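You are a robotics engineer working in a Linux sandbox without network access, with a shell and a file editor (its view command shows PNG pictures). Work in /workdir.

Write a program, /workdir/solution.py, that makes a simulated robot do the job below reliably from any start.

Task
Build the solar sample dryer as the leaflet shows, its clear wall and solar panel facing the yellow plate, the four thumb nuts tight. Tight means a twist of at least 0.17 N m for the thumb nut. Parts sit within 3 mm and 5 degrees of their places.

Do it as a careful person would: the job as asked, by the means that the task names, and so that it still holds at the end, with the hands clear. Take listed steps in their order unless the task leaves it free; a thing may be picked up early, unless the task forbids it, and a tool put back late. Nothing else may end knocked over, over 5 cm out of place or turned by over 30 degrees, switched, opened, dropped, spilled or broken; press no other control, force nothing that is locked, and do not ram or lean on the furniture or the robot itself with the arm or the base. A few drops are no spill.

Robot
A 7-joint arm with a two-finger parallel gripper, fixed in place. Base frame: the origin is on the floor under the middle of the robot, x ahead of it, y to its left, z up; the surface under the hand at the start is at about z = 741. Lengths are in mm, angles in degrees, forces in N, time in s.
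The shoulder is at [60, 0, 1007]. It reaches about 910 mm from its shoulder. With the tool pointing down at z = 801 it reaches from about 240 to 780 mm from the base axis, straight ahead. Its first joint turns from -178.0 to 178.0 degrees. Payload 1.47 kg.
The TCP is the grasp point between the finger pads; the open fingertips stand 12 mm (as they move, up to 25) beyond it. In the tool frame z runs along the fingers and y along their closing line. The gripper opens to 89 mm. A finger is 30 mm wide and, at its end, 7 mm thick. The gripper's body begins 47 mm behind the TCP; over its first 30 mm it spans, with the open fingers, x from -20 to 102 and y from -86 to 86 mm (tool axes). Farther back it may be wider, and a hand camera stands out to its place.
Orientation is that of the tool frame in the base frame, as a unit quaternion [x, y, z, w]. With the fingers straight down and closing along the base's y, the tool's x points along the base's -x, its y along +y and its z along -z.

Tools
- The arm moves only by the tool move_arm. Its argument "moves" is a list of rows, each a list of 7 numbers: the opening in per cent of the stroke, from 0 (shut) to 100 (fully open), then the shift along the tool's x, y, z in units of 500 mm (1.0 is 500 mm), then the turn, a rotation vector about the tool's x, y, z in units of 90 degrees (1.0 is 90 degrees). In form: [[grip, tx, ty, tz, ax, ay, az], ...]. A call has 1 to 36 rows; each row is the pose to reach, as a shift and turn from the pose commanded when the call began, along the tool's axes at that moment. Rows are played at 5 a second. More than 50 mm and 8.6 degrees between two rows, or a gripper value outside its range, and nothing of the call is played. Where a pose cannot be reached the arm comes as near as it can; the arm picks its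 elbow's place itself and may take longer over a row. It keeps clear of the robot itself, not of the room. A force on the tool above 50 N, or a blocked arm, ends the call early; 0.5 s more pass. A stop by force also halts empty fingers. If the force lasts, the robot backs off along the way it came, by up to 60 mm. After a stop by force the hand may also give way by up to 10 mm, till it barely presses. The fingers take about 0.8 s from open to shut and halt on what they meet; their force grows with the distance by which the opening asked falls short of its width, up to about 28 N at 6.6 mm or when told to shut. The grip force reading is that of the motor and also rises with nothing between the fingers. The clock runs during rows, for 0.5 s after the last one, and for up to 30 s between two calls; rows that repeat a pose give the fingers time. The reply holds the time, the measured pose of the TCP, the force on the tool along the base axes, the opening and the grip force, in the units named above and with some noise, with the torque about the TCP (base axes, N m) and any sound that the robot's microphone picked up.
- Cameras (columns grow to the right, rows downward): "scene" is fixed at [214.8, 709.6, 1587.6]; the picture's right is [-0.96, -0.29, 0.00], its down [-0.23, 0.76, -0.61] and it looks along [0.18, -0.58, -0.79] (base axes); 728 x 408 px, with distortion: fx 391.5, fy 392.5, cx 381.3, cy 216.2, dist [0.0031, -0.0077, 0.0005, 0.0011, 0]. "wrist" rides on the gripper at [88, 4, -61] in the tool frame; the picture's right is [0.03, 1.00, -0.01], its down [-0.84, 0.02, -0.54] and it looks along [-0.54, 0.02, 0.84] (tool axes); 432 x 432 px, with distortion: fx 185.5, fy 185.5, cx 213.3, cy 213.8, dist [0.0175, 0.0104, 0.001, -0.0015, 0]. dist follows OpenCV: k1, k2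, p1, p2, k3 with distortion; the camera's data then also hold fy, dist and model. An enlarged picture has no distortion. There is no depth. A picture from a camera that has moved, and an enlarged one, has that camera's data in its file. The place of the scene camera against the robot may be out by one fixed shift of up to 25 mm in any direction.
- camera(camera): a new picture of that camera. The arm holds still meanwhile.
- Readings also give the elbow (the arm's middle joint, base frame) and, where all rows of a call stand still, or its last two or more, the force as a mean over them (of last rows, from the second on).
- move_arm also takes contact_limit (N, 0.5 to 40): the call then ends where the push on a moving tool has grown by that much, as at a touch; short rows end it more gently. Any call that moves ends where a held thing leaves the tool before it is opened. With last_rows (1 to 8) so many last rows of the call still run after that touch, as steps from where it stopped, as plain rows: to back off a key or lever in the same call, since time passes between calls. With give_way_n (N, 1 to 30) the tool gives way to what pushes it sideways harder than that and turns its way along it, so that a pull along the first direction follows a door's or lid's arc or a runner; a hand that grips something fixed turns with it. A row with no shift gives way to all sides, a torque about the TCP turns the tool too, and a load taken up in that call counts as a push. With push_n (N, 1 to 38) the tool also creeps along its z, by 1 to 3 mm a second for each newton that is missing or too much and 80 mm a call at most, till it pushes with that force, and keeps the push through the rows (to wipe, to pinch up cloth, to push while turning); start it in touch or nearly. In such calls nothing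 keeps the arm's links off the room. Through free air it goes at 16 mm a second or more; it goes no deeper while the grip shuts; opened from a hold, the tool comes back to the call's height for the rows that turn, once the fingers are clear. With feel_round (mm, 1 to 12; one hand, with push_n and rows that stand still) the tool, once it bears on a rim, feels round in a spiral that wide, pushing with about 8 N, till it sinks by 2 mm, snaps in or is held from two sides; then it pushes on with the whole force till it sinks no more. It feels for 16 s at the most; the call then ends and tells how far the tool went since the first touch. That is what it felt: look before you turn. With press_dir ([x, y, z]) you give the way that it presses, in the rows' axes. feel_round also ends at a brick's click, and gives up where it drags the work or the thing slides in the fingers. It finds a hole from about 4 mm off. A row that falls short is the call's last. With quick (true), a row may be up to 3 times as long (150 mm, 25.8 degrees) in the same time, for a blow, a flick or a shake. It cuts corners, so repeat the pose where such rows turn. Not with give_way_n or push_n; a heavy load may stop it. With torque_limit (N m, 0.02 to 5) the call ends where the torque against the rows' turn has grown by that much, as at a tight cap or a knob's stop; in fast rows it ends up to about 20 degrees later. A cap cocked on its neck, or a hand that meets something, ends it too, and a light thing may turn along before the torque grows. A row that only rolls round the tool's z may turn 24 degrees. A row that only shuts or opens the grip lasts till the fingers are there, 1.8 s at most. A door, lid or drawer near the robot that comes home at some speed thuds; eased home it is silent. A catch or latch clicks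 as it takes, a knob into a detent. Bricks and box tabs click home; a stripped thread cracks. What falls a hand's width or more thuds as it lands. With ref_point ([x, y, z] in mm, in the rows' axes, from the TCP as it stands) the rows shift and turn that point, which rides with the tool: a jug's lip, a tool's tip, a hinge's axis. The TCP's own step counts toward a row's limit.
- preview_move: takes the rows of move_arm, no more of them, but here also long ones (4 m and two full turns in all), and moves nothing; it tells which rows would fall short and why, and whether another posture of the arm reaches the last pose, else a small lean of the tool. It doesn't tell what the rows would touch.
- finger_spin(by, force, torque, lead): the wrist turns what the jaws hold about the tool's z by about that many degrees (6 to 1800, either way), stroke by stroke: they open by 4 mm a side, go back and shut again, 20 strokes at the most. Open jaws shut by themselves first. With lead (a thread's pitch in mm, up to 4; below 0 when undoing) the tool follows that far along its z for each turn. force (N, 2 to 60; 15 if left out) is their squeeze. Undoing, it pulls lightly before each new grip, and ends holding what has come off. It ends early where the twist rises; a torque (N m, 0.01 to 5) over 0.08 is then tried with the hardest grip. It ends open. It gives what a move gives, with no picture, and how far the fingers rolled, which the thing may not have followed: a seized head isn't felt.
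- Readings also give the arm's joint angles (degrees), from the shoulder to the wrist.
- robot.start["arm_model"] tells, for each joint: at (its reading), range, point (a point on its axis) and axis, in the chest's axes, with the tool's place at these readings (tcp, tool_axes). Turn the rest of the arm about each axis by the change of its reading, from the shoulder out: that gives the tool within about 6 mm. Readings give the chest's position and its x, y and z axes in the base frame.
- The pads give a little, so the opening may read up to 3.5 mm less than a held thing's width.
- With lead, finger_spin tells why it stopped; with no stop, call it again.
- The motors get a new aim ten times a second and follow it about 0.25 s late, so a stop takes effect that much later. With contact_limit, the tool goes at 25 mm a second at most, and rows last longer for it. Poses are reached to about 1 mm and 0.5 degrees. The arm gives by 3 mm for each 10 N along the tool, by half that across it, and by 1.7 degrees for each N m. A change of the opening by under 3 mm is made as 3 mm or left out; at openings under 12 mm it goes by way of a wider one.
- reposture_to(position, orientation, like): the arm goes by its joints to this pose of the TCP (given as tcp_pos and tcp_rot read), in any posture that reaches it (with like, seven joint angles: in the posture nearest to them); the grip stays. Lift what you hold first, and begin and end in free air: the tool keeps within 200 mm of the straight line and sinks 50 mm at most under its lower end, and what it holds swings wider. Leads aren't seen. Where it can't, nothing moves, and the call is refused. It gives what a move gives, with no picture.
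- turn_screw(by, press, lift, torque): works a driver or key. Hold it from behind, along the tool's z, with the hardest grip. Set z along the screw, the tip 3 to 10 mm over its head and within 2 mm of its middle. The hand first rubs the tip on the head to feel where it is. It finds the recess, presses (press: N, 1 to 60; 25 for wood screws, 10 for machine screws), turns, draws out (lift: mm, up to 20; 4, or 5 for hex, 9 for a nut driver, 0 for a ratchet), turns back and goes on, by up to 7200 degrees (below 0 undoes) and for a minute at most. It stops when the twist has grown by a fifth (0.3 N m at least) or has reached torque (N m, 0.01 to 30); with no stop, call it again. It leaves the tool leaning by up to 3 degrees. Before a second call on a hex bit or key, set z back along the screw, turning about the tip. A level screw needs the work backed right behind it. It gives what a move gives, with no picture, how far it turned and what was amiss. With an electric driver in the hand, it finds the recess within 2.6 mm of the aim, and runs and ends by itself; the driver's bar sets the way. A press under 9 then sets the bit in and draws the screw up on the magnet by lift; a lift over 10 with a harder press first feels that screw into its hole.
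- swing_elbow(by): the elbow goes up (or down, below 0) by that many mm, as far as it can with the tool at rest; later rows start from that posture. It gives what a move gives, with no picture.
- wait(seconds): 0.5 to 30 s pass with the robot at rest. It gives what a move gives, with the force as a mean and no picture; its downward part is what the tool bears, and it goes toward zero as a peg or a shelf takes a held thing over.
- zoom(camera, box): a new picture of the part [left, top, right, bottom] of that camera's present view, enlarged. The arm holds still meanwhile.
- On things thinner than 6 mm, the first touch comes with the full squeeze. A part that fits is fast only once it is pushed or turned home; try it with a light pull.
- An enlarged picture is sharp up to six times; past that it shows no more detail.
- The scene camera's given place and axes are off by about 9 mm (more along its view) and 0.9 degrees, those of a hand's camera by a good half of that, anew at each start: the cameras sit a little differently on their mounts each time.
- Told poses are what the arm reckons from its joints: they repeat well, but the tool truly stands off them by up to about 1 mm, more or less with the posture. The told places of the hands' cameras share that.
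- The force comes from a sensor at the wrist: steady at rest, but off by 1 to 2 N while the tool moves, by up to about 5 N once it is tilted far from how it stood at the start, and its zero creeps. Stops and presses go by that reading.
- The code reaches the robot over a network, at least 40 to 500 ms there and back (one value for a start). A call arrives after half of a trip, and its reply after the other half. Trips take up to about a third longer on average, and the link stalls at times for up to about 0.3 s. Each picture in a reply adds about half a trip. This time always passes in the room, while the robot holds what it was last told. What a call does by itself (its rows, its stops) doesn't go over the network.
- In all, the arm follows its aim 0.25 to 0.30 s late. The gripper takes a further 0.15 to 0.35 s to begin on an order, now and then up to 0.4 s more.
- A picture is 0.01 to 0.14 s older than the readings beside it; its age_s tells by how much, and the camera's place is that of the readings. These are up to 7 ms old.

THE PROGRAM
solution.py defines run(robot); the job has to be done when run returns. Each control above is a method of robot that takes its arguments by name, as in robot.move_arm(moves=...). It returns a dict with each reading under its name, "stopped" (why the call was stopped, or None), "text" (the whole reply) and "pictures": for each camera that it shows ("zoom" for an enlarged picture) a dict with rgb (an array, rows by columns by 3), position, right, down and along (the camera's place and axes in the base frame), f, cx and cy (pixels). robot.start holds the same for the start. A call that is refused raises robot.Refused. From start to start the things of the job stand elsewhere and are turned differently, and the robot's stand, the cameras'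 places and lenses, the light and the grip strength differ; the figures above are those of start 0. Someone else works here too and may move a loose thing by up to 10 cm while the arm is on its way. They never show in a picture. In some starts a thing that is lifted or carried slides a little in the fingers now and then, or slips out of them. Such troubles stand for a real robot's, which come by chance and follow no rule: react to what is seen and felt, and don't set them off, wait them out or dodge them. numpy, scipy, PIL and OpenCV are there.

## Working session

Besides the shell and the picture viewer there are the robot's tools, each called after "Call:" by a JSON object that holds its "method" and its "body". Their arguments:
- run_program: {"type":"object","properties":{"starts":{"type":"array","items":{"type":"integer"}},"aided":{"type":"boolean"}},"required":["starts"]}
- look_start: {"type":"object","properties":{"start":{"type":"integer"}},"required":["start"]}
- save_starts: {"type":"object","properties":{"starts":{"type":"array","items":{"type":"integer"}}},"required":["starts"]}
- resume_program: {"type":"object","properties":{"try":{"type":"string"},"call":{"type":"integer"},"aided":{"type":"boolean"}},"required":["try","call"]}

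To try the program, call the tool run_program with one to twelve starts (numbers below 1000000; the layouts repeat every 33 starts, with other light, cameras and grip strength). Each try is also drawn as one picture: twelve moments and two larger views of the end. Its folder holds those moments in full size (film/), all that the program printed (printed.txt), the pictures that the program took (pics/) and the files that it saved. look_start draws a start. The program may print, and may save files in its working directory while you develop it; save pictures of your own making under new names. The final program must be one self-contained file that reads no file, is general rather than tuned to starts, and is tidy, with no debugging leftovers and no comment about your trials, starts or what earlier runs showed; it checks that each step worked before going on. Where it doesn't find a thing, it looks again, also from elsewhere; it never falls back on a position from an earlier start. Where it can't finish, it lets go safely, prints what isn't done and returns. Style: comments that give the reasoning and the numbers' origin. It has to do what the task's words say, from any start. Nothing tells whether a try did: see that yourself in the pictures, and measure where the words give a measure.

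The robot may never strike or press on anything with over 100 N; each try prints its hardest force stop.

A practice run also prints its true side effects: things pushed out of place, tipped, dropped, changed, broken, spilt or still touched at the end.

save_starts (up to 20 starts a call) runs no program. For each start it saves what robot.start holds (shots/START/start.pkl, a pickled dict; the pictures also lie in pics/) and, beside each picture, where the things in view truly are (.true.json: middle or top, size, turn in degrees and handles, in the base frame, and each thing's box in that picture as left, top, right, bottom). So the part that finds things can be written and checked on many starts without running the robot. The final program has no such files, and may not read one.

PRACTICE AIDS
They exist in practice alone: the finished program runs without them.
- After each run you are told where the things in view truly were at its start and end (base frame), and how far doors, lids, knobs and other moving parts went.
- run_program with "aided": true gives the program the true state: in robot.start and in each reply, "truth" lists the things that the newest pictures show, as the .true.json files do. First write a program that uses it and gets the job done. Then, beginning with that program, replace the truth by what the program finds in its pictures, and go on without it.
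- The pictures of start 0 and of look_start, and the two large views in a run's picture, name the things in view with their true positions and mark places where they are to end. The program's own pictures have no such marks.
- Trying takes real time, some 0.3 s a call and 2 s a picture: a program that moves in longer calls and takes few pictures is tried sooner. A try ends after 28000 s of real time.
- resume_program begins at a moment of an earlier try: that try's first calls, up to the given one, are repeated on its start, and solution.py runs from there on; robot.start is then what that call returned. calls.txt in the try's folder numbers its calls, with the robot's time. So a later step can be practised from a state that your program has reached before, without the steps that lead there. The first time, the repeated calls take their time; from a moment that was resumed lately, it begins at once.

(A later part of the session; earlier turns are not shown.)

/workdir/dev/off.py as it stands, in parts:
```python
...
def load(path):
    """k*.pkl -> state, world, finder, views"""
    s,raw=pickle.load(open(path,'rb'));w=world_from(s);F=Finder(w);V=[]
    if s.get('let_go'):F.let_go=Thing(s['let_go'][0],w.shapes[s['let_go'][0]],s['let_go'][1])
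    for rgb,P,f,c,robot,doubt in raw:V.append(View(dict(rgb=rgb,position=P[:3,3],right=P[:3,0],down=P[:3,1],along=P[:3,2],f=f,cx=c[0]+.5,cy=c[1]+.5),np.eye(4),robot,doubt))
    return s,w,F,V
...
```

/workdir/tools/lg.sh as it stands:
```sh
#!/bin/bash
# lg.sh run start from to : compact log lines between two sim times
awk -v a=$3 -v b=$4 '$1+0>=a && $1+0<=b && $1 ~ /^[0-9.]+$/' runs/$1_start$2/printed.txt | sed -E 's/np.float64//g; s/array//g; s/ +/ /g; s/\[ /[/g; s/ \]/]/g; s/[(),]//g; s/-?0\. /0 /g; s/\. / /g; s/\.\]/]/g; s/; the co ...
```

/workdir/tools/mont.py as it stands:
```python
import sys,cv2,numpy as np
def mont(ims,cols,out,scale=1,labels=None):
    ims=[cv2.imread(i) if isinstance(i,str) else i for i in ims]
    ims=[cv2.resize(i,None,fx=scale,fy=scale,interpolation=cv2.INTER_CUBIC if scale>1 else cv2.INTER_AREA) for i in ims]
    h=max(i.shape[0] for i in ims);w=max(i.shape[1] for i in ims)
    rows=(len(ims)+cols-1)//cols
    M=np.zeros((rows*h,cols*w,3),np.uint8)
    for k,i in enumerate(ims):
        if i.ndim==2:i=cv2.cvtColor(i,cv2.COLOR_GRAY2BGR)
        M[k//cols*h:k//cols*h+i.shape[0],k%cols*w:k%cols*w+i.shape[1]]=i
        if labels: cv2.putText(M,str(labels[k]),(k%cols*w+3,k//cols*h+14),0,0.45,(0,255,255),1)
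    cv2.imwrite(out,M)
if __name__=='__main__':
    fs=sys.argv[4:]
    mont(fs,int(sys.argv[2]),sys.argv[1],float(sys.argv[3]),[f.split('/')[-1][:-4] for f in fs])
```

```bash
cd /workdir; for s in 99 100 102 103 104 107 109 110 112 114 115 117; do echo "== $s"; grep -E "SABOT|TROUBLE|Stopped|built|true" runs/028_start$s/printed.txt | cut -c1-110 | awk '{$1=$1};1' | tr '\n' ';'; echo; done
```

```text
== 99
531.1 TROUBLE the screen is not where it was seen;673.3 SABOTAGE roof 49 94;676.4 TROUBLE the roof slipped out;The dryer is built and its four nuts are tight.;
== 100
907.6 SABOTAGE nut 32 48;910.5 TROUBLE the nut slipped out;970.4 TROUBLE the fingers met something;978.9 true up [1.72 0.44];979.8 trued [0.84 0.19];1037.1 TROUBLE the fingers met something;1101.0 TROUBLE the fingers met something;1165.6 TROUBLE the fingers met something;1227.0 TROUBLE the fingers met something;1288.3 TROUBLE the fingers met something;1350.7 TROUBLE the fingers met something;1411.5 TROUBLE the fingers met something;1474.2 TROUBLE the fingers met something;1651.0 TROUBLE the fingers met something;1712.8 TROUBLE the fingers met something;Stopped, as DEV CAP. Not done: nut, nut, nut, fan, mast, panel.;
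== 102
615.1 SABOTAGE roof 66 90;618.0 TROUBLE the roof slipped out;708.6 TROUBLE the nut is not where it was seen;The dryer is built and its four nuts are tight.;
== 103
599.8 TROUBLE the roof is not where it was seen;911.3 TROUBLE the nut slipped out;918.8 true up [1.93 0.14];919.8 trued [0.67 0.14];1180.0 SABOTAGE nut 19 50;1183.2 TROUBLE the nut slipped out;1887.1 SABOTAGE fan 6 68;1890.1 TROUBLE the fan slipped out;1971.0 true up [1.86 0.33];1972.8 trued [0.47 0.5 ];1991.3 true up [2.84 0.33];1992.3 trued [0.58 0.33];The dryer is built and its four nuts are tight.;
== 104
596.7 SABOTAGE nut 20 37;599.4 TROUBLE the nut slipped out;672.5 TROUBLE the nut is not where it was seen;1159.9 SABOTAGE nut 42 45;1162.5 TROUBLE the nut slipped out;The dryer is built and its four nuts are tight.;
== 107
628.8 SABOTAGE nut 44 81;631.5 TROUBLE the nut slipped out;Stopped, as the nut was not found. Not done: nut, nut, nut, nut, fan, mast, panel.;
== 109
637.5 TROUBLE the fingers met something;676.9 SABOTAGE roof 40 91;680.0 TROUBLE the roof slipped out;727.3 true up [1.67 0.13];728.4 trued [1.29 0.13];777.7 SABOTAGE nut 34 51;780.8 TROUBLE the nut slipped out;1512.1 TROUBLE the nut is not where it was seen;1948.3 SABOTAGE fan 35 94;1951.4 TROUBLE the fan slipped out;The dryer is built and its four nuts are tight.;
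== 110
1743.5 true up [1.87 0.39];1744.6 trued [1.31 0.12];The dryer is built and its four nuts are tight.;
== 112
797.8 true up [2.01 0.24];798.6 trued [0.8 0.24];800.5 TROUBLE the nut is not where it was seen;845.9 SABOTAGE nut 68 73;848.6 TROUBLE the nut slipped out;1072.8 TROUBLE the fingers met something;1294.0 SABOTAGE nut 10 113;1296.6 TROUBLE the nut slipped out;1321.3 TROUBLE the nut is not where it was seen;1346.4 TROUBLE the nut is not where it was seen;1373.3 TROUBLE the nut is not where it was seen;1401.2 TROUBLE the nut is not where it was seen;1434.5 TROUBLE the nut is not where it was seen;1465.7 TROUBLE the nut is not where it was seen;The dryer is built and its four nuts are tight.;
== 114
997.0 SABOTAGE nut 48 59;999.8 TROUBLE the nut slipped out;1483.7 SABOTAGE fan 27 96;1486.4 TROUBLE the fan slipped out;1647.8 true up [1.81 0.48];1648.7 trued [0.5 0.06];1721.0 true up [1.74 0.4 ];1721.9 trued [0.83 0.14];The dryer is built and its four nuts are tight.;
== 115
584.4 SABOTAGE nut 1 50;587.0 TROUBLE the nut slipped out;660.2 TROUBLE the fingers met something;848.3 TROUBLE the nut does not go in;988.5 true up [1.64 0.14];989.3 trued [0.6 0.16];The dryer is built and its four nuts are tight.;
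== 117
400.2 TROUBLE the louvred wall does not sit right;484.4 TROUBLE the louvred wall does not sit right;626.5 TROUBLE the louvred wall does not sit right;666.9 true up [2.87 0.45];667.8 trued [2.4 0.66];718.4 TROUBLE the louvred wall does not sit right;725.9 true up [2. 0.53];726.8 trued [0.26 0.39];778.7 TROUBLE the louvred wall does not sit right;791.4 true up [1.83 0.15];792.3 trued [0.97 0.15];1687.2 true up [1.71 0.16];1688.1 trued [0.24 0.16];1962.8 SABOTAGE fan 84 87;1965.8 TROUBLE the fan slipped out;The dryer is built and its four nuts are tight.;
```

```bash
cd /workdir && bash tools/lg.sh 028 100 900 1110 190; ls runs/028_start100/ | grep -E "^k|^d1[0-9][0-9]" | head -40 | tr '\n' ' '
```

```text
 903.8 width 22.8 23.01 [0.13 -0.01 -0.16]
 907.6 SABOTAGE nut 32 48
 910.5 TROUBLE the nut slipped out
 923.0 keep 2 round
 923.0 found nut [[430 370 773] 90 [0.57 2.47]]
 923.0 plan nut [1 11 1.2 [49 505 786 -29 -20 -55] 12 11 2.9 [42 574 887 49 26 -62]]
 959.6 look nut [0.6 0.1 0.2 0 -0.6 0] [0.72]
 962.0 look nut [0 0 0 0 0 0] [0.72 0.65]
 969.2 met [55.24 1.27 -49.28 0.33 -0.15 -0.28] [-1.7 2.4 0.5] stopped in row 2: the force on the tool changed by as much as was asked; the commanded pose now lies on the row's line as far a
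 970.4 met [55.81 1.27 -49.22 0.37 -0.03 -0.19] [-2.7 1.8 1.2] stopped in row 1: the force on the tool changed by as much as was asked; the commanded pose now lies on the row's line as far a
 970.4 TROUBLE the fingers met something
 972.0 reposture [50.4 53.8 25.4 51 -50.6 119.5 140.8]
 978.9 true up [1.72 0.44]
 979.8 trued [0.84 0.19]
 991.8 keep 3 round
 991.8 plan nut [1 11 1.2 [49 506 785 -28 -20 -54] 12 11 2.9 [42 574 887 49 25 -62]]
 991.8 plan nut [10 11 1.9 [51 515 784 -45 -1 -43] 12 11 2.9 [42 574 887 49 25 -62]]
 991.8 plan nut [2 11 1.1 [52 470 785 -27 -22 -51] 12 11 2.9 [42 574 887 49 25 -62]]
 991.8 plan nut [8 47 1.8 [50 535 791 -28 -21 -53] 12 47 3.5 [42 571 882 49 25 -63]]
 991.8 plan nut [6 47 1.9 [50 552 791 -28 -21 -54] 12 47 3.5 [42 571 882 49 25 -63]]
 991.8 plan nut [11 11 1.9 [56 499 784 -45 -5 -38] 12 11 2.9 [42 574 887 49 25 -62]]
 991.8 plan nut [9 47 1.8 [55 542 791 -26 -23 -48] 12 47 3.5 [42 571 882 49 25 -63]]
 991.8 plan nut [7 47 2.0 [53 580 791 -27 -22 -50] 12 47 3.5 [42 571 882 49 25 -63]]
 991.8 plan nut [5 45 1.6 [50 604 791 -23 -17 -54] 12 45 4.3 [42 580 880 62 -3 -93]]
1025.9 look nut [0.3 0.1 0.2 0 0.5 -0] [0.85]
1028.3 look nut [0 0.1 0.1 0 0 -0] [0.83 0.77]
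1035.8 met [52.57 20.75 -51.01 0.06 -0.08 -0.04] [-0.6 0.7 0.8] stopped in row 2: the force on the tool changed by as much as was asked; the commanded pose now lies on the row's line as far 
1037.1 met [52.3 21.57 -50.97 0.33 0.12 -0.01] [-1.5 1.1 1] stopped in row 1: the force on the tool changed by as much as was asked; the commanded pose now lies on the row's line as far alon
1037.1 TROUBLE the fingers met something
1038.7 reposture [41.5 22.7 30 103.1 -54.2 89.2 105.2]
1053.4 keep 4 round
1053.4 plan nut [1 24 1.2 [49 506 785 -29 -20 -55] 12 24 2.9 [42 573 887 49 25 -62]]
1090.0 look nut [0.2 0 0.1 0 -0.1 0] [0.73]
1092.5 look nut [0.1 0.1 0 0 0.1 0] [0.73 0.64]
1099.6 met [59.7 -0.29 -49.78 -0.16 -0.07 -0] [-1.4 0.4 0.3] stopped in row 1: the force on the tool changed by as much as was asked; the commanded pose now lies on the row's line as far alo
1101.0 met [56.05 0.34 -49.47 0.11 -0.21 0.22] [-2.1 1.5 0.6] stopped in row 1: the force on the tool changed by as much as was asked; the commanded pose now lies on the row's line as far al
1101.0 TROUBLE the fingers met something
d100_pick_rack.jpg d101_round.jpg d102_round.jpg d103_pick_rack.jpg d104_round.jpg d105_round.jpg d106_pick_rack.jpg d107_round.jpg d108_round.jpg d109_pick_rack.jpg k01_survey.pkl k02_round.pkl k03_round.pkl k04_round.pkl k05_round.pkl k06_round.pkl k07_round.pkl k08_round.pkl k09_round.pkl k10_round.pkl k11_round.pkl k12_round.pkl k13_round.pkl k14_round.pkl 
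```

```bash
cd /workdir && cat src/h_plan.py
```

```text
# ---------------------------------------------------------------------------------------------
# Planning: which grasp takes a part to its seat, by way of which stops to grip it anew, and
# which shove helps where no grasp will do
# ---------------------------------------------------------------------------------------------

class Grasp:
    """A tool pose in a part's axes. In `frame`, it closes across `width` along y, leans about
    that line, and has the pads' lowest point at `floor`."""

    def __init__(self, frame, width, floor, lean, cost=0):
        cos, sin = np.cos(np.radians(lean)), abs(np.sin(np.radians(lean)))
        # The point 10 mm behind the tips lies over the origin. The pads' corners have a radius of 4 mm.
        height = floor + 4 + 6 * cos + 11 * sin
        self.tool = frame @ pointing_down([0, 0, height], 0, lean) @ shift(z=10 - fingertip(width))
        self.width, self.cost = width, cost


# Down on the bench, the camera lets the hand lean by 35 degrees to one side and the cable box by
# 55 to the other: just enough for a quarter turn.
LEANS = (0, 10, -10, 20, -20, 28, -28, 35, -35, 45, -45, 55, -55)


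def grasps_of(name, scale):
    over, flat, across = turn(y=90), turn(x=90), turn(z=90)
    end = (SHORT_WALL if name == "louvred wall" else LONG_WALL) / 2
    sites = {  # frame, width, floor, cost; the part's symmetries give the rest
        "post": [(shift(), 23.9, 67, 0), (shift(z=76) @ over, 23.9, -10, 1),
                 (shift(z=90) @ over, 23.9, -3, 2), (shift(z=52) @ over, 23.9, -3, 2)],
        "wall": [(shift(), 3.9, 60, 0), (shift(end - 35), 3.9, 48, 1), (shift(end - 10), 3.9, 68, 2),
                 (shift(0, 0, 44) @ over, 3.9, end - 24, 2),
                 *[(shift(x, 0, 44) @ flat, WALL_HEIGHT, floor, cost)  # by its edges
                   for x in (0, end - 35, end - 12) for floor, cost in ((-7, 3), (-1.9, 4))]],
        "screen": [(shift(), 11.8, 12, 0), (across, 39.6, 12, 1),  # by its handle
                   (shift(77) @ across, 7.9, 14, 3), (shift(77, 0, 32) @ across @ over, 7.9, 30, 4),
                   (shift(y=48), 5.8, 4.5, 4)],  # by an end plate or a rail
        "roof": [(shift(), 52.2, 7.5, 0), (across, 52.2, 7.5, 0),  # by the fan's frame
                 (shift(y=MAST_Y), 20.9, 7.5, 4), (shift(y=MAST_Y) @ across, 20.9, 7.5, 4)],
        "nut": [(shift(), 24.4, 3.5, 0), (shift(z=16) @ over, 24.4, -10, 1),
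                (shift(z=-3) @ over, 24.4, -15, 1)],
        "fan": [(shift(), 43.8, 16, 0),  # above the rim of the frame that it goes into
                (shift(z=19) @ over, 43.8, -2, 1), (shift(z=9) @ over, 43.8, -2, 1)],
        "mast": [(shift(), 12, 48, 0), (shift(z=62) @ over, 12, -5, 1), (shift(z=42) @ over, 12, -5, 2)],
        "panel": [(PANEL_FACE, 55.9, -13, 0), *[(PANEL_FACE @ shift(x), 55.9, -8, 2) for x in (-38, 0, 38)],
                  # Tipped, it has an edge on the bench, which a finger can only reach at a slant.
                  *[(PANEL_FACE @ shift(x, 0, -3) @ turn(x=30), 51.4, -14.5, 5) for x in (-28, 28)],
                  (PANEL_FACE @ shift(z=-3) @ turn(x=-90), 6, 13, 3),  # by its faces
                  (shift(z=8) @ across @ turn(y=-135), 19, -10, 3)],  # by its socket
    }[name.split()[-1]]
    return [Grasp(scaled(frame, scale) @ turn(z=yaw), width * scale, floor * scale, lean, cost)
            for frame, width, floor, cost in sites for yaw in (0, 180) for lean in LEANS]


# Where a part may be set down: its pose in the axes of a host (or of the world, with no host),
# and the heights above that pose at which it may meet a rim on the way down.
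Place = namedtuple("Place", "host pose rims")
# tool: the grasp's pose on the part as it lies now. openings: to take it, and to let it go.
Carry = namedtuple("Carry", "tool width openings place")
# The thing goes through `poses`, touched from the side `back` of one of `points` (both in its own axes).
Shove = namedtuple("Shove", "thing poses points back cost path")


def effort(poses, rise):
    """What it costs to work at these tool poses, and to rise from them; infinite out of reach."""
    lean = angle_between(poses[..., :3, 2], -UP)
    costs, steep = np.full(lean.shape, np.inf), lean < 73
    worst = np.maximum(strain(poses[steep]), strain(raised(poses[steep], rise)))
    roll = posture(poses[steep])[0][6]
    costs[steep] = np.where(worst < 0.97, worst**2 + (lean[steep] / 35)**2 + (roll / 200)**2, np.inf)
    return costs


class Planner:
    CARRY = 3.0  # the cost of each further pick, on the scale of effort()
    WRIST = Body([box(110, 110, 110)])

    def __init__(self, world, cameras):
        self.world, self.cameras, self.hands = world, cameras, {}
        self.tried = []  # the tool poses at which this step's picks and shoves began
        self.stands = {thing.name: thing.middle for thing in world.named("rack", "holder")}  # as first seen
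        # What lies between the things' feet is known to be bench.
        feet = np.concatenate([thing.skin for thing in world.things])
        self.ground = cv2.convexHull(feet[np.abs(feet[:, 2] - world.bench) < 8, :2].astype(np.float32))

    def hand(self, opening):
        if opening not in self.hands:
            self.hands[opening] = Body(self.cameras.hand(opening))
        return self.hands[opening]

    def inland(self, point):
        return cv2.pointPolygonTest(self.ground, (float(point[0]), float(point[1])), True)

    def where(self, place):
        return self.world.named(place.host)[0].pose @ place.pose if place.host else place.pose

    def crowding(self, pose, opening, things):
        """What it costs that the hand has little room. The fingertips may come down to a floor."""
        room = min(self.world.room(self.hand(opening), raised(pose, 3), things),
                   self.world.room(self.WRIST, shift(*posture(pose)[1]), things))
        return (3 / room)**2 if room > 1.5 else np.inf

    def tries(self, pose):
        return sum(max(gap(pose, other)) < 12 for other in self.tried)

    def opening_for(self, pose, width, part, things):
        """The cost of opening the fingers round a part, and how far they open: less where it is tight."""
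        for play, cost in ((15, 0), (6, 2)):
            opening = min(width + play, STROKE)
            cost += self.crowding(pose, opening, things)
            if cost < 3:
                break
        overhung = any(self.world.room(self.hand(opening), withdrawn(pose, d), [part]) < -0.5 for d in (12, 24, 36))
        return np.inf if overhung else cost, opening

    def grasps(self, thing):
        """The grasps that keep the thing clear of the hand's body, and their poses on each of its turns."""
        grasps = [g for g in grasps_of(thing.name, self.world.scale)
                  if distances(apply(inv(g.tool), thing.shape.skin), self.hand(STROKE).boxes[-6:]).min() > 4]
        return grasps, np.array([np.array(symmetries(thing.name, thing.shape)) @ g.tool for g in grasps])

    def rough_costs(self, grasps, poses, rise):
        """The costs (grasp, turn) of gripping at these poses, with only the bench in the way."""
        lows = np.array([(p[:, 2] @ self.hand(g.width).corners).min(1) for g, p in zip(grasps, poses)])
        costs, clear = np.full(lows.shape, np.inf), lows > self.world.bench - 1.5
        costs[clear] = effort(poses[clear], rise)
        return costs + np.array([[grasp.cost / 2] for grasp in grasps])

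    def free_spots(self, thing):
        """A few points of the bench, within easy reach, that have room for the thing."""
        spots = np.array([at_bearing(bearing, distance, self.world.bench)
                          for bearing in range(-80, 120, 4) for distance in range(400, 640, 30)])
        boxes = [b for other in self.world.besides(thing) for b in other.boxes]
        spare = np.minimum(distances(spots + 15 * UP, boxes), [2 * self.inland(spot) for spot in spots])
        merit = np.minimum(spare - thing.shape.radius, 70) - 0.04 * np.linalg.norm(spots - thing.middle, axis=1)
        for _ in range(4):
            yield (spot := spots[merit.argmax()])
            merit[np.linalg.norm(spots - spot, axis=1) < 90] = -np.inf

    def bench_places(self, thing, lies):
        """Free places to set the thing down, lying in each of those ways."""
        shape, others = thing.shape, self.world.besides(thing)
        poses = [shift(*spot) @ turn(z=yaw) @ shift(*-apply(lie, shape.middle)[:2]) @ lie
                 for spot in self.free_spots(thing) for lie in lies for yaw in range(0, 360, 30)]
        return [Place(None, pose, [0]) for pose in poses if self.world.room(shape, raised(pose, 8), others) > 7]

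    def rack_places(self, wall):
        """Free slots, in which a wall can stand as usual or on its end."""
        world, size, places = self.world, wall.shape.size, []
        on_end = shift(z=size[0] / 2) @ turn(y=90) @ shift(*-wall.shape.middle)
        for rack, (y, length) in itertools.product(world.named("rack"), RACK_SLOTS):
            slot = scaled(shift(0, y, RACK_FLOOR), world.scale)
            middle = apply(rack.pose @ slot, wall.shape.middle)
            if all(np.linalg.norm(other.middle - middle) > 20 for other in world.besides(wall)):
                places += [Place("rack", pose, [(RACK_TOP - RACK_FLOOR) * world.scale])
                           for pose in [slot @ on_end] + [slot] * int(length * world.scale > size[0])]
        return places

    def move_aside(self, thing, earlier):
        """A Carry to a free place, if the dryer would keep the hand from the thing once those
        earlier parts are built in."""
        later = copy.copy(self)
        later.world = copy.copy(self.world)
        grown = Thing("base", Shape(self.world.scale, 20, [box(212, 172, (0, ROOF_TOP))]), self.world.dryer.pose)
        later.world.things = [other for other in self.world.things if other not in earlier] + [grown]
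        if distances(thing.skin, grown.boxes).min() > 80:
            return None
        places = later.bench_places(thing, [shift()])
        return self.route(thing, [], places) if places and not later.route(thing, [], places) else None

    def next_move(self, thing, seat):
        """What comes first on the thing's way to its seat: a Carry, a Shove or, failing both, None."""
        goals, shoves = [seat], self.shoves(thing)
        if thing.name == "panel" and thing.pose[2, 2] < -0.5:
            # It lies on its face. Stood on its edge, and 10 degrees beyond, it sinks onto its socket.
            goals = self.bench_places(thing, [lying(thing.shape, turn(x=100)[:3, 2])])
        if goals and (move := self.route(thing, shoves, goals)):
            return move
        spot = next(self.free_spots(thing))
        shoves.sort(key=lambda shove: np.linalg.norm(shove.poses[-1][:3, 3] - spot))
        return next(filter(None, map(self.stroke, shoves + self.shoves_of_neighbours(thing))), None)

    def route(self, thing, shoves, goals):
        """The first move on the cheapest way to one of the goals, or None if there is no way.

        Places are the nodes of a graph, and a grasp that works at two of them links them. Room for
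        the hand is slow to reckon, so it is checked only along the way that looks best so far.
        """
        others, turns = self.world.besides(thing), symmetries(thing.name, thing.shape)
        grasps, tools = self.grasps(thing)
        starts = [Place(None, pose, [0]) for pose in [thing.pose] + [shove.poses[-1] for shove in shoves]]
        places = starts + goals + self.bench_places(thing, rests(thing.name, thing.shape))
        places += self.rack_places(thing) if thing.name.endswith("wall") else []
        # Over the bench, a part may be let go a few millimetres early, if the fingers touch first.
        poses = [[self.where(place) for place in places],
                 [raised(self.where(place), 0 if place.host else 5) for place in places]]
        costs = np.array([[self.rough_costs(grasps, pose @ tools, place.rims[0] + 25)
                           for pose, place in zip(some, places)] for some in poses])
        costs[1, :len(starts)] = np.inf
        outset = np.r_[0, [shove.cost for shove in shoves], np.full(len(places) - len(starts), np.inf)]
        openings = {}  # of the uses that have been checked: (take or put, place, grasp, turn)
        while True:
            (take, put), total, came = costs.min(3), outset, []
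            for _ in range(4):  # at most so many carries
                held = total[:, None] + take
                arrived = held.min(0) + put + self.CARRY
                came.append((held.argmin(0), arrived.argmin(1)))
                total = np.minimum(outset, arrived.min(1))
            node, uses = len(starts) + total[len(starts):][:len(goals)].argmin(), []
            if total[node] == np.inf:
                return None
            while node >= len(starts):
                sources, by = came.pop()
                g = by[node]
                uses = [(k, n, g, costs[k, n, g].argmin()) for k, n in enumerate((sources[g], node))] + uses
                node = sources[g]
            unchecked = set(uses) - set(openings)
            for use in unchecked:
                k, n, g, s = use
                part, tool = Thing(thing.name, thing.shape, poses[k][n]), poses[k][n] @ tools[g, s]
                cost, openings[use] = self.opening_for(tool, grasps[g].width, part, others)
                costs[use] += cost + 2 * self.tries(tool)**2
            if unchecked:
                continue
            log("plan", thing.name, [(int(n), int(g), round(costs[k, n, g, s], 1), to_polar(poses[k][n] @ tools[g, s]).round()) for k, n, g, s in uses])  #DBG
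            if node == 0:
                (_, _, g, first), (_, n, _, second) = uses[:2]
                place = places[n]._replace(pose=places[n].pose @ turns[second] @ inv(turns[first]))
                return Carry(tools[g, first], grasps[g].width, [openings[use] for use in uses[:2]], place)
            if shove := self.stroke(shoves[node - 1]):
                return shove
            outset[node] = np.inf

    def touch(self, thing, pose, point, orientation, back, clearance):
        """The shut hand's pose with its tips drawn back from a point of the thing, which lies at
        `pose`, until they are that clear of it."""
        hand = shift(*apply(pose, point)) @ orientation @ shift(z=-fingertip(0))
        fingers = apply(inv(pose) @ hand, self.fingers)
        length = 200.0
        while length > 0 and (free := distances(fingers + length * back, thing.shape.boxes).min() - clearance) > 0.1:
            length -= free
        return shift(*pose[:3, :3] @ back * length) @ hand

    @cached_property
    def fingers(self):
        return skin(self.hand(0).boxes[:6], 4)

    def stroke(self, shove):
        """The shove with the easiest path of the shut fingertips that does it, or None."""
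        thing, poses, back, others = shove.thing, shove.poses, shove.back, self.world.besides(shove.thing)
        bearing, way = bearing_of(thing.middle)[0], (poses[-1] - poses[0]) @ np.r_[shove.points[0], 1]
        turns = np.array([turn(z=side) @ turn(y=-lean) @ pointing_down([0, 0, 0], heading(way) - side + roll)
                          for lean in (0, 8, 15, 22, 30, 40, 50)
                          for side in bearing + np.arange(0, 360, 30 if lean else 360)
                          for roll in range(0, 360, 90)])
        for point in shove.points:
            efforts = np.max([effort(shift(*apply(pose, point + 25 * back)) @ turns @ shift(z=-fingertip(0)), 40)
                              for pose in poses], 0)
            for k in np.argsort(efforts)[:np.isfinite(efforts).sum()]:
                path = [self.touch(thing, poses[0], point, turns[k], back, 5)]
                if self.tries(path[0]) > 1:
                    return None
                if np.isfinite(effort(path[0], 40) + self.crowding(path[0], 0, self.world.things)):
                    path += [self.touch(thing, pose, point, turns[k], back, -0.5) for pose in poses]
                    if all(np.isfinite(effort(pose, 0) + self.crowding(pose, 0, others)) for pose in path):
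                        return shove._replace(path=np.array(path))
        return None

    def shoves(self, thing):
        """The ways to slide or swing a thing that keep it on the bench and off the others."""
        world, others, shoves = self.world, self.world.besides(thing), []
        long_side = max(thing.pose[:3, :3].T * thing.shape.size[:, None] * [1, 1, 0], key=np.linalg.norm)
        slides = [(np.r_[apply(turn(z=angle), distance * unit(long_side)), 0, 0, 0], 0, distance / 50)
                  for angle in range(0, 360, 30) for distance in (35, 80)]
        swings = [(np.r_[0, 0, 0, 0, 0, angle], lever, abs(angle) / 60)
                  for angle in (-60, -35, 35, 60) for lever in (-0.4, 0.4) if thing.shape.radius > 35]
        if thing.name == "panel" and thing.pose[2, 2] > 0.98:
            slides = []  # it would topple off its socket
        low, high = thing.skin[:, 2].min(), thing.skin[:, 2].max()
        levels = [low + 18] if not slides else np.arange(low + 1.2, high - 2, max(5, (high - low) / 5))
        for twist, lever, cost in slides + swings:
            poses = [about(thing.middle, from_twist(twist * k)) @ thing.pose for k in np.linspace(0, 1, 7)]
            rooms = [world.room(thing.shape, raised(pose, 4), others) for pose in poses]
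            inland = self.inland(apply(poses[-1], thing.shape.middle))
            if min(rooms) > min(rooms[0], 3) - 1 and inland > min(self.inland(thing.middle) - 1, 20):
                # A finger is wide enough to push with 11 mm of it to spare, which keeps the hand off the dryer.
                aside = unit(np.cross(UP, twist[:3]))
                aside *= 11 * np.sign(dot(aside, thing.middle - world.dryer.middle))
                points = apply(inv(thing.pose), [[*(thing.middle + lever * long_side + offset)[:2], z]
                                                 for offset in (0, aside) for z in levels])
                back = unit(points[0] - apply(inv(poses[0]) @ poses[1], points[0]))
                shoves.append(Shove(thing, poses, points, back, 2 * self.CARRY + cost, None))
        return shoves

    def shoves_of_neighbours(self, thing):
        """The short slides that take a large neighbour away from a thing. The kit's stands have to
        end within 50 mm of their places."""
        def apart(other, pose):
            return distances(thing.skin, placed(pose, other.shape.boxes)).min()

        def helps(other, end):
            home = self.stands.get(other.name, other.middle)
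            return (np.linalg.norm(apply(end, other.shape.middle) - home) < 38 and gap(other.pose, end)[1] < 1
                    and apart(other, end) > apart(other, other.pose) + 20)

        return [shove for other in self.world.named("rack", "holder", "roof", "screen")
                if other is not thing and apart(other, other.pose) < 30
                for shove in self.shoves(other) if helps(other, shove.poses[-1])]
```

```bash
cd /workdir && bash tools/lg.sh 028 112 1290 1640 150 | grep -vE "plan|keep"; bash tools/lg.sh 028 112 1055 1075 200; echo; bash tools/lg.sh 028 109 615 640 200
```

```text
1291.1 width 22.1 23.8 [-0.46 -0.11 -0.11]
1294.0 SABOTAGE nut 10 113
1296.6 TROUBLE the nut slipped out
1308.2 found nut [[448 296 742] 0 [0.69 6]]
1321.3 look nut [0.3 3.5 0.1 0 0 -7.4] [0.28]
1321.3 TROUBLE the nut is not where it was seen
1333.1 found nut [[448 296 742] 0 [0.69 6]]
1346.4 look nut [0.6 0.5 0 0 0 -0] [0.23]
1346.4 TROUBLE the nut is not where it was seen
1348.0 reposture [16.3 9.7 27.2 111.8 -5.1 59.6 31.1]
1361.0 found nut [[448 297 742] 0 [0.7 6]]
1373.3 look nut [-0.1 0.3 0 0 0 0] [0.27]
1373.3 TROUBLE the nut is not where it was seen
1384.8 found nut [[448 296 745] 178 [0.5 6]]
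1399.4 look nut [1.6 -0.4 0 -1.4 -1.4 0] [0.59]
1401.2 look nut [-0.6 -0.5 -2.6 1.5 -1.6 0] [0.17 0.22]
1401.2 TROUBLE the nut is not where it was seen
1403.8 reposture [17.2 6.9 42.7 126.9 -65.2 67.1 123.6]
1417.3 found nut [[448 296 745] 179 [0.5 6]]
1434.5 look nut [3.1 1.3 3.3 0 0.6 3.7] [0.23]
1434.5 TROUBLE the nut is not where it was seen
1450.0 found nut [[448 296 742] 180 [0.51 6]]
1465.7 look nut [-0.7 4.7 0.3 0 0 -7.4] [0.17]
1465.7 TROUBLE the nut is not where it was seen
1467.3 reposture [28 7.4 25.3 120.3 -48.2 53.6 -75.3]
1483.3 found nut [[447 297 744] 41 [0.76 6]]
1497.7 look nut [0.2 -0.3 0.3 0.2 -1.2 -2.8] [0.92]
1499.6 look nut [0.2 0 0.3 0.3 -1.2 0] [0.89 0.78]
1504.5 width 22.1 23.8 [-0.46 -0.21 0.15]
1510.6 host [0.6 0.6 0.1 0.1] [0.76 0.65]
1513.3 hold [0 0.1 -0.2 0 -1 0] 0.9 0.9
1513.3 pin [0 0 0 0 0 0] 0.0
1517.0 down [-0.3 -0.4 3.4 0 0.2 0.2] [-0.7 -0.3 -0.5]
1521.2 down [-0.3 -0.7 -0.4 0 -0.1 -0] [-0.3 -0.2 -0.5]
1521.2 host [0.1 -0.1 0.1 0.1] [0.75 0.56]
1523.8 hold [-0.1 0 -0.1 0 -0.6 -0] 0.93 0.93
1530.7 host [-0.1 0 -0.1 -0] [0.75 0.61]
1530.7 placed [0.9 1.08 0.7 67.28]
1530.7 sits nut [-0.7 -1 0 -1.7 1.7 -0.1] 0.97 2.38
1600.7 spin None 1050.0 [0.06 -0.02 0.01] []
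1056.0 spin the twist at the wrist rose to the torque asked for 10.0 [0.04 -0.02 0.01] []
1060.6 host [0 -0.2 -0.3 0.1] [0.62 0.92]
1060.6 align [1.04 -1.05 -0.66] 0.66
1060.6 placed [0.82 1.92 0.71 102.52]
1060.6 nut down [0.77 0.13]
1060.6 STEP nut
1060.6 plan nut [0 2 0.5 [7 237 766 6 -8 37] 13 2 0.1 [11 357 886 0 -10 2]]
1066.9 look nut [0.4 0.1 -0.2 0 0 3.7] [0.93]
1068.6 look nut [0 0.1 0.1 0 0 0] [0.85 0.83]
1071.7 met [-4.7 -0.66 -28.56 0.11 -0.16 0.05] [-1 0.2 0] stopped in row 2: the force on the tool changed by as much as was asked; the commanded pose now lies on the row's line as far along as the too
1072.8 met [-4.53 0.01 -27.58 0.08 0.2 0.06] [-1.2 0.6 0.3] stopped in row 1: the force on the tool changed by as much as was asked; the commanded pose now lies on the row's line as far along as the t
1072.8 TROUBLE the fingers met something

 615.1 down [0.3 -0.5 -0.2 -0.1 0.1 0.1] [-0.1 -0.2 0.9]
 622.8 host [-0.2 -0.2 0.2 0] [0.67 1.51]
 622.8 align [-0.09 0.27 0.16] 0.69
 622.8 placed [0.92 1.01 0.71 248.05]
 622.8 sits clear wall [1 -0.1 -0.3 0.1 -0.1 0] 1.01 0.08
 622.8 STEP roof
 622.8 plan roof [0 13 0.2 [-49 531 762 0 0 62] 25 13 0.0 [-24 509 866 0 0 -16]]
 630.4 look roof [0.1 -0.4 0 0 0 -0] [0.73]
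 633.0 look roof [0.1 -0.1 -0.1 0 0 -0] [0.71 0.71]
 636.3 met [-0.63 0.63 -6.43 0.09 -0.11 -0.14] [0.1 0.1 1.5] stopped in row 2: the force on the tool changed by as much as was asked; the commanded pose now lies on the row's line as far along as the 
 637.5 met [-0.63 0.63 -6.43 0.09 -0.11 -0.14] [0 0.4 1.5] stopped in row 1: the force on the tool changed by as much as was asked; the commanded pose now lies on the row's line as far along as the to
 637.5 TROUBLE the fingers met something
```

```bash
cd /workdir && bash tools/lg.sh 028 117 360 840 150 | grep -vE "keep|align|host|look"
```

```text
 373.4 width 4.0 3.82 [-0.73 0.16 0.04]
 385.6 hold [0.1 -0.2 0.2 -0.4 0.1 0.1] 0.68 0.69
 393.3 down [0.3 -0.2 0.7 0 0.1 0.2] [-0.8 0.2 0.1]
 400.2 placed [0.47 1.17 0.37 89.15]
 400.2 sits louvred wall [-0.8 -1.4 2.4 0.2 0.1 0.1] 2.93 0.27
 400.2 TROUBLE the louvred wall does not sit right
 415.8 sits louvred wall [4.1 -0.3 1.2 0.2 -0.1 0.1] 4.16 0.24
 415.8 plan louvred wall [0 0 0.2 [4 321 848 0 0 84] 24 0 0.2 [3 321 847 0 0 83]]
 432.9 width 4.0 3.82 [-1.08 0.3 0.04]
 438.8 hold [-3.2 -0.1 -0.3 -0.3 -0.4 0.1] 0.61 0.67
 446.1 down [-0.1 0 3.5 0.1 -0.1 0.2] [-1 0.4 0.4]
 450.3 down [0.6 0.3 3 0.2 -0.6 0.3] [-1.2 0.3 0.6]
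 452.3 hold [0.1 -0.1 0.2 -0.1 0.5 0] 0.68 0.7
 456.9 down [-0.2 -0.5 2.6 -0.2 -0.1 0.2] [-0.9 0.4 0.4]
 461.0 down [-0.3 -0.1 2.6 0 0 0] [-0.9 0.3 0.4]
 469.4 hold [-1.4 -0.1 2.1 0 0.2 0] 0.61 0.73
 477.5 down [-0.6 -0.4 0.4 -0.1 0.1 -0.1] [-1.2 0.3 0.3]
 484.4 placed [0.51 1.16 0.4 89.29]
 484.4 sits louvred wall [-1.8 -1.3 2.1 0.2 0.2 0] 3.04 0.28
 484.4 TROUBLE the louvred wall does not sit right
 500.4 sits louvred wall [-0.9 -0.4 1.6 0.1 0.1 0.1] 1.85 0.12
 500.4 STEP louvred wall
 500.4 plan louvred wall [0 0 0.2 [35 534 830 0 0 -63] 33 0 0.2 [5 487 846 0 0 85]]
 517.6 width 4.0 3.82 [-0.9 0.33 -0.04]
 529.6 hold [1.4 0 0.1 -0.3 0.1 0.1] 0.62 0.64
 536.8 down [-0.8 -0.5 4.2 0.1 0.2 0.2] [-1 -0.3 1]
 540.9 down [-0.5 -0.5 4.2 -0.1 0 0.2] [-0.5 -0.3 1]
 543.0 hold [0.2 -0.2 1.3 -0.2 1.2 0.4] 0.6 0.69
 547.7 down [-1.4 -0.1 3 0 0.3 0] [-1.3 -0.9 0.9]
 551.9 down [-1.3 -0.3 3 0 0.2 -0.1] [-1.4 -0.7 0.6]
 560.3 hold [1.4 0.3 -3.1 0.2 -0.2 -0.3] 0.55 0.64
 563.5 down [-0.6 -0.8 93.5 -0.1 -0.3 -0.1] [-1.2 0.6 0.7]
 567.5 down [-0.3 -0.7 93.4 0 0 -0.1] [-0.7 0.3 0.8]
 571.7 down [-1.1 -0.4 92.2 0 0 -0.1] [-1 -0.4 0.3]
 575.9 down [-1.5 0 91.1 0.1 0 -0.1] [-0.8 -0.7 0.3]
 580.9 hold [0.2 0.2 -0.3 0 -0.1 -0] 0.66 0.66
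 583.8 down [-0.8 0.1 92.7 0 -0.2 -0] [-1.4 -0.6 0.9]
 588.0 down [-0.6 -0.1 92.6 0.1 -0.3 -0] [-1.2 -0.3 1.1]
 592.2 down [-1.1 -0.4 92.6 -0.1 -0.1 -0] [-1 -0.2 0.3]
 596.5 down [-1.2 -0.1 92.3 0.2 -0.1 -0] [-1.6 -1.5 0.7]
 601.5 hold [-0.2 0 -0.3 0 0.1 -0] 0.63 0.63
 604.5 down [-0.5 -0.9 93.6 -0.1 0 -0] [-1 0.2 0]
 608.7 down [-1.7 -0.2 91.3 0.1 0.3 -0.1] [-0.9 -1.7 -1.2]
 616.0 down [-2 -0.4 21.1 0 0.5 -0.2] [-0.6 -2.1 -0.4]
 620.4 down [-1.8 -0.5 6.4 0 0.3 -0.2] [-0.3 -1.2 0.4]
 626.5 placed [0.22 1.13 0.17 11.67]
 626.5 sits louvred wall [-1.7 0.5 6.6 0.1 -0.2 -0.4] 6.9 0.45
 626.5 TROUBLE the louvred wall does not sit right
 629.4 reposture [39.2 21.3 -38.9 98.9 16 64.9 75.5]
 644.9 sits louvred wall [-1.7 -0.9 6.1 0.1 0.2 -0.5] 6.4 0.57
 644.9 plan louvred wall [0 0 0.2 [5 487 853 0 0 86] 8 0 0.2 [5 486 847 0 0 85]]
 661.9 width 4.0 3.82 [-0.62 0.53 0.1]
 666.9 true up [2.87 0.45]
 667.8 trued [2.4 0.66]
 669.9 hold [-4.7 0.3 -1.5 -0.7 -5.5 -0.1] 0.28 0.42
 672.6 down [0 -1.9 93.9 -1 0.3 -0.4] [1.5 0.5 0.3]
 676.6 down [0.3 -1.6 93.7 -0.9 0 -0.6] [1.8 0 0.6]
 680.8 down [-0.3 -1.9 93.7 -0.9 0.2 -0.4] [1.3 0.1 0.8]
 684.9 down [0 -1.9 93.7 -0.8 0 -0.6] [0.3 0.7 0.3]
 690.1 hold [-1.1 -0.3 7.7 0.7 -9.7 0.2] 0.32 0.7
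 697.4 down [-0.4 -0.7 6.5 -0.3 0.4 -0.1] [-0.9 0.2 0.5]
 701.3 down [-0.4 -0.9 6.3 -0.4 0.5 -0.1] [-1.3 -0.1 1.4]
 703.4 hold [-1.3 -0.3 3.5 -0.6 0.5 0.1] 0.57 0.67
 708.1 down [-0.5 -0.8 2.8 -0.1 0.4 -0.2] [-1.3 -0.3 1.3]
 712.3 down [-0.4 -1.1 2.7 -0.2 0.4 -0.2] [-1 0 0.4]
 718.4 placed [0.36 1.24 0.29 80.9]
 718.4 sits louvred wall [-1.2 -1.4 3.1 0.1 0.2 -0.1] 3.61 0.23
 718.4 TROUBLE the louvred wall does not sit right
 725.9 true up [2 0.53]
 726.8 trued [0.26 0.39]
 735.1 sits louvred wall [1.9 -0.2 2.2 0.2 -0.3 0] 2.74 0.4
 735.1 plan louvred wall [0 0 0.2 [6 487 849 0 0 -94] 3 0 0.2 [5 487 847 0 0 -95]]
 751.8 width 4.0 3.82 [-0.7 0.3 0.41]
 757.8 hold [-2.6 0 -1 0.3 -0.7 0] 0.51 0.65
 765.0 down [-1.1 0.1 3.9 -0.1 0.2 0.2] [-0.9 0.1 1.1]
 769.3 down [-1.2 0.8 3.7 0 0.1 0.1] [-0.9 0.7 1.1]
 771.4 hold [0.3 -0.1 1.6 -0.1 -0.5 -0] 0.45 0.68
 778.7 placed [0.5 1.23 0.4 98.92]
 778.7 sits louvred wall [-0.4 -1.6 2.4 0.2 0.2 0] 2.93 0.26
 778.7 TROUBLE the louvred wall does not sit right
 791.4 true up [1.83 0.15]
 792.3 trued [0.97 0.15]
 796.4 sits louvred wall [1 -0.1 2.8 0.3 -0.1 0.1] 3.0 0.28
 796.4 plan louvred wall [0 4 0.4 [5 487 851 20 -2 85] 3 4 0.4 [5 487 849 20 -2 85]]
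 814.5 width 4.0 3.82 [-1.21 0.42 0.49]
 820.5 hold [1.4 -0.4 0.4 -0.4 0.3 0.5] 0.66 0.66
 828.1 down [0.2 -0.3 1.7 0.2 0.2 -0] [-1 0.5 0.9]
 835.0 placed [0.4 1.07 0.31 78.55]
 835.0 sits louvred wall [0.1 -0.9 1.2 0.2 0.2 0.1] 1.65 0.32
 835.0 STEP screen
 835.0 plan screen [0 13 0.2 [38 371 778 0 0 -77] 17 13 0.3 [4 403 800 0 0 -6]]
```

```bash
cd /workdir && grep -E "cal |scene " runs/028_start117/printed.txt | cut -c1-200; bash tools/lg.sh 028 117 130 420 150 | grep -E "align|host|sits|placed|found"; ls runs/028_start117/ | grep -E "louvred" | tr '\n' ' '
```

```text
  57.1 cal [ 8.06 -2.11  1.35 -0.24  0.03  0.15 -1.86 -8.51  0.24 -0.06  0.02] 0.7 8 [64, 0, 188, 245, 154, 0]
 160.8 scene [ 0.11 -0.09 -6.86  0.59 -0.42 -0.37] 0.61
 160.8 scene [ 0.03 -0.25  0.6   0.12  0.19 -0.02] 0.72
 194.7 host [-0.3 -0.2 0.1 -0] [0.71 1.19]
 212.4 host [0.2 0.2 0.2 0.1] [0.75 0.58]
 212.4 placed [0.78 1.64 0.66 251.21]
 212.4 sits post [-0.7 -0.3 0 0.1 0.2 89.8] 0.6 0.28
 233.4 host [-0.1 -0.5 -0.1 0] [0.74 1.2]
 251.3 host [0.4 0.5 -0.1 0.1] [0.77 0.59]
 251.3 placed [0.7 1.61 0.59 199.1]
 251.3 sits post [-0.5 -0.1 -0.3 0 0.2 -0.3] 0.39 0.36
 269.2 host [0.1 -0.7 0 -0.1] [0.61 1.27]
 287.3 host [0 0.1 0.2 -0.2] [0.69 0.49]
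 287.3 align [-0.19 0.81 -0.65] 0.64
 287.3 placed [0.74 1.58 0.62 197.21]
 287.3 sits post [-0.2 -0.1 -0.1 -0.1 0.3 0.2] 0.09 0.34
 305.4 host [-0.8 0.7 -0.7 0.2] [0.59 1.56]
 323.3 host [0.4 -0.1 0.7 -0] [0.67 0.57]
 323.3 placed [0.6 1.65 0.51 132.13]
 323.3 sits post [-0.8 0.2 0 -0.1 0.1 0] 0.84 0.1
 343.1 host [-0.5 -0.4 -0.3 -0] [0.58 1.75]
 359.7 host [0.3 0.2 0.3 0.1] [0.57 1.44]
 359.7 align [0.72 1.74 -1.97] 0.73
 359.7 placed [0.65 1.22 0.52 232.14]
 359.7 sits black wall [0.6 0.2 -0.1 -0.1 -0.2 179.8] 0.53 0.21
 383.6 host [0.6 -0.6 -0.2 -0] [0.63 1.72]
 400.2 host [-0.2 0.6 0 0.1] [0.67 1.3]
 400.2 align [0.13 1.29 -1.43] 0.69
 400.2 placed [0.47 1.17 0.37 89.15]
 400.2 sits louvred wall [-0.8 -1.4 2.4 0.2 0.1 0.1] 2.93 0.27
 415.8 sits louvred wall [4.1 -0.3 1.2 0.2 -0.1 0.1] 4.16 0.24
d026_pick_louvred_wall.jpg d027_over_louvred_wall.jpg d028_over_louvred_wall.jpg d029_sits_louvred_wall.jpg d030_sits_louvred_wall.jpg d033_pick_louvred_wall.jpg d034_over_louvred_wall.jpg d035_over_louvred_wall.jpg d036_over_louvred_wall.jpg d037_over_louvred_wall.jpg d038_over_louvred_wall.jpg d039_over_louvred_wall.jpg d040_sits_louvred_wall.jpg d041_sits_louvred_wall.jpg d044_pick_louvred_wall.jpg d045_over_louvred_wall.jpg d046_over_louvred_wall.jpg d047_over_louvred_wall.jpg d048_over_louvred_wall.jpg d049_over_louvred_wall.jpg d050_over_louvred_wall.jpg d051_over_louvred_wall.jpg d052_over_louvred_wall.jpg d053_over_louvred_wall.jpg d054_over_louvred_wall.jpg d055_sits_louvred_wall.jpg d056_sits_louvred_wall.jpg d059_pick_louvred_wall.jpg d060_over_louvred_wall.jpg d061_over_louvred_wall.jpg d062_over_louvred_wall.jpg d063_over_louvred_wall.jpg d064_over_louvred_wall.jpg d065_over_louvred_wall.jpg d066_sits_louvred_wall.jpg d067_sits_louvred_wall.jpg d070_pick_louvred_wall.jpg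 d071_over_louvred_wall.jpg d072_over_louvred_wall.jpg d073_over_louvred_wall.jpg d074_over_louvred_wall.jpg d075_sits_louvred_wall.jpg d076_sits_louvred_wall.jpg d079_pick_louvred_wall.jpg d080_over_louvred_wall.jpg d081_over_louvred_wall.jpg d082_sits_louvred_wall.jpg d083_sits_louvred_wall.jpg 
```

```bash
cd /workdir && d=runs/028_start117; python tools/mont.py v/m1.png 2 0.6 $d/d029* $d/d030* $d/d040* $d/d041*; python - <<'EOF'
import pickle,numpy as np
C=pickle.load(open('runs/028_start117/checkpoints.pkl','rb'))
for s in C:
    if 350<s['time']<900:
        print(round(s['time']),s['scale'],s['bench'],[(u['name'],u['centre']) for u in s['truth'] if ('louv' in u['name'] or 'black' in u['name'] or 'base' in u['name']) and abs(u['centre'][1]-30)<100], [ (n,p[:3,3].round(1)) for n,p in s['things'] if n=='base'])
EOF
```

```text
360 0.979892117113439 741.2376977851726 [('black wall', [450.0, 95.0, 920.0]), ('dryer base', [461.0, 32.0, 805.0]), ('black wall', [449.0, 94.0, 806.0])] [('base', array([461.8,  31.5, 741.2]))]
403 0.979892117113439 741.2376977851726 [('black wall', [450.0, 95.0, 920.0]), ('louvred wall', [379.0, 18.0, 919.0]), ('dryer base', [461.0, 32.0, 805.0]), ('louvred wall', [380.0, 17.0, 806.0]), ('black wall', [449.0, 94.0, 806.0])] [('base', array([462.2,  31.6, 741. ]))]
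487 0.979892117113439 741.2376977851726 [('black wall', [450.0, 95.0, 920.0]), ('louvred wall', [379.0, 19.0, 918.0]), ('dryer base', [461.0, 32.0, 805.0]), ('louvred wall', [380.0, 17.0, 806.0]), ('black wall', [449.0, 94.0, 806.0])] [('base', array([462.4,  31.7, 740.9]))]
500 0.979892117113439 741.2376977851726 [('black wall', [450.0, 95.0, 920.0]), ('louvred wall', [379.0, 19.0, 918.0]), ('dryer base', [461.0, 32.0, 805.0]), ('louvred wall', [380.0, 17.0, 806.0]), ('black wall', [449.0, 94.0, 806.0])] [('base', array([462.8,  31.1, 740.6]))]
629 0.979892117113439 741.2376977851726 [('black wall', [450.0, 95.0, 920.0]), ('louvred wall', [379.0, 19.0, 918.0]), ('louvred wall', [543.0, 50.0, 914.0]), ('dryer base', [461.0, 32.0, 805.0]), ('louvred wall', [380.0, 17.0, 806.0]), ('louvred wall', [542.0, 48.0, 806.0]), ('black wall', [449.0, 94.0, 806.0])] [('base', array([461.6,  31.7, 741.1]))]
721 0.979892117113439 741.2376977851726 [('black wall', [450.0, 95.0, 920.0]), ('louvred wall', [379.0, 19.0, 918.0]), ('louvred wall', [543.0, 54.0, 908.0]), ('dryer base', [461.0, 32.0, 805.0]), ('louvred wall', [380.0, 17.0, 806.0]), ('louvred wall', [543.0, 48.0, 806.0]), ('black wall', [449.0, 94.0, 806.0])] [('base', array([462. ,  31.5, 741.1]))]
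782 0.979892117113439 741.2376977851726 [('black wall', [450.0, 95.0, 920.0]), ('louvred wall', [379.0, 19.0, 918.0]), ('louvred wall', [543.0, 45.0, 917.0]), ('dryer base', [461.0, 32.0, 805.0]), ('louvred wall', [380.0, 17.0, 806.0]), ('louvred wall', [543.0, 47.0, 806.0]), ('black wall', [449.0, 94.0, 806.0])] [('base', array([460.7,  31.4, 740.7]))]
835 0.979892117113439 741.2376977851726 [('black wall', [450.0, 95.0, 920.0]), ('louvred wall', [379.0, 19.0, 918.0]), ('louvred wall', [544.0, 46.0, 917.0]), ('dryer base', [461.0, 32.0, 805.0]), ('louvred wall', [380.0, 17.0, 806.0]), ('louvred wall', [543.0, 47.0, 806.0]), ('black wall', [449.0, 94.0, 806.0])] [('base', array([461.6,  31. , 741. ]))]
879 0.979892117113439 741.2376977851726 [('black wall', [450.0, 95.0, 920.0]), ('louvred wall', [379.0, 19.0, 918.0]), ('louvred wall', [544.0, 46.0, 917.0]), ('dryer base', [461.0, 32.0, 805.0]), ('louvred wall', [380.0, 17.0, 806.0]), ('louvred wall', [542.0, 47.0, 806.0]), ('black wall', [449.0, 94.0, 806.0])] [('base', array([462.1,  31.8, 741.1]))]
```

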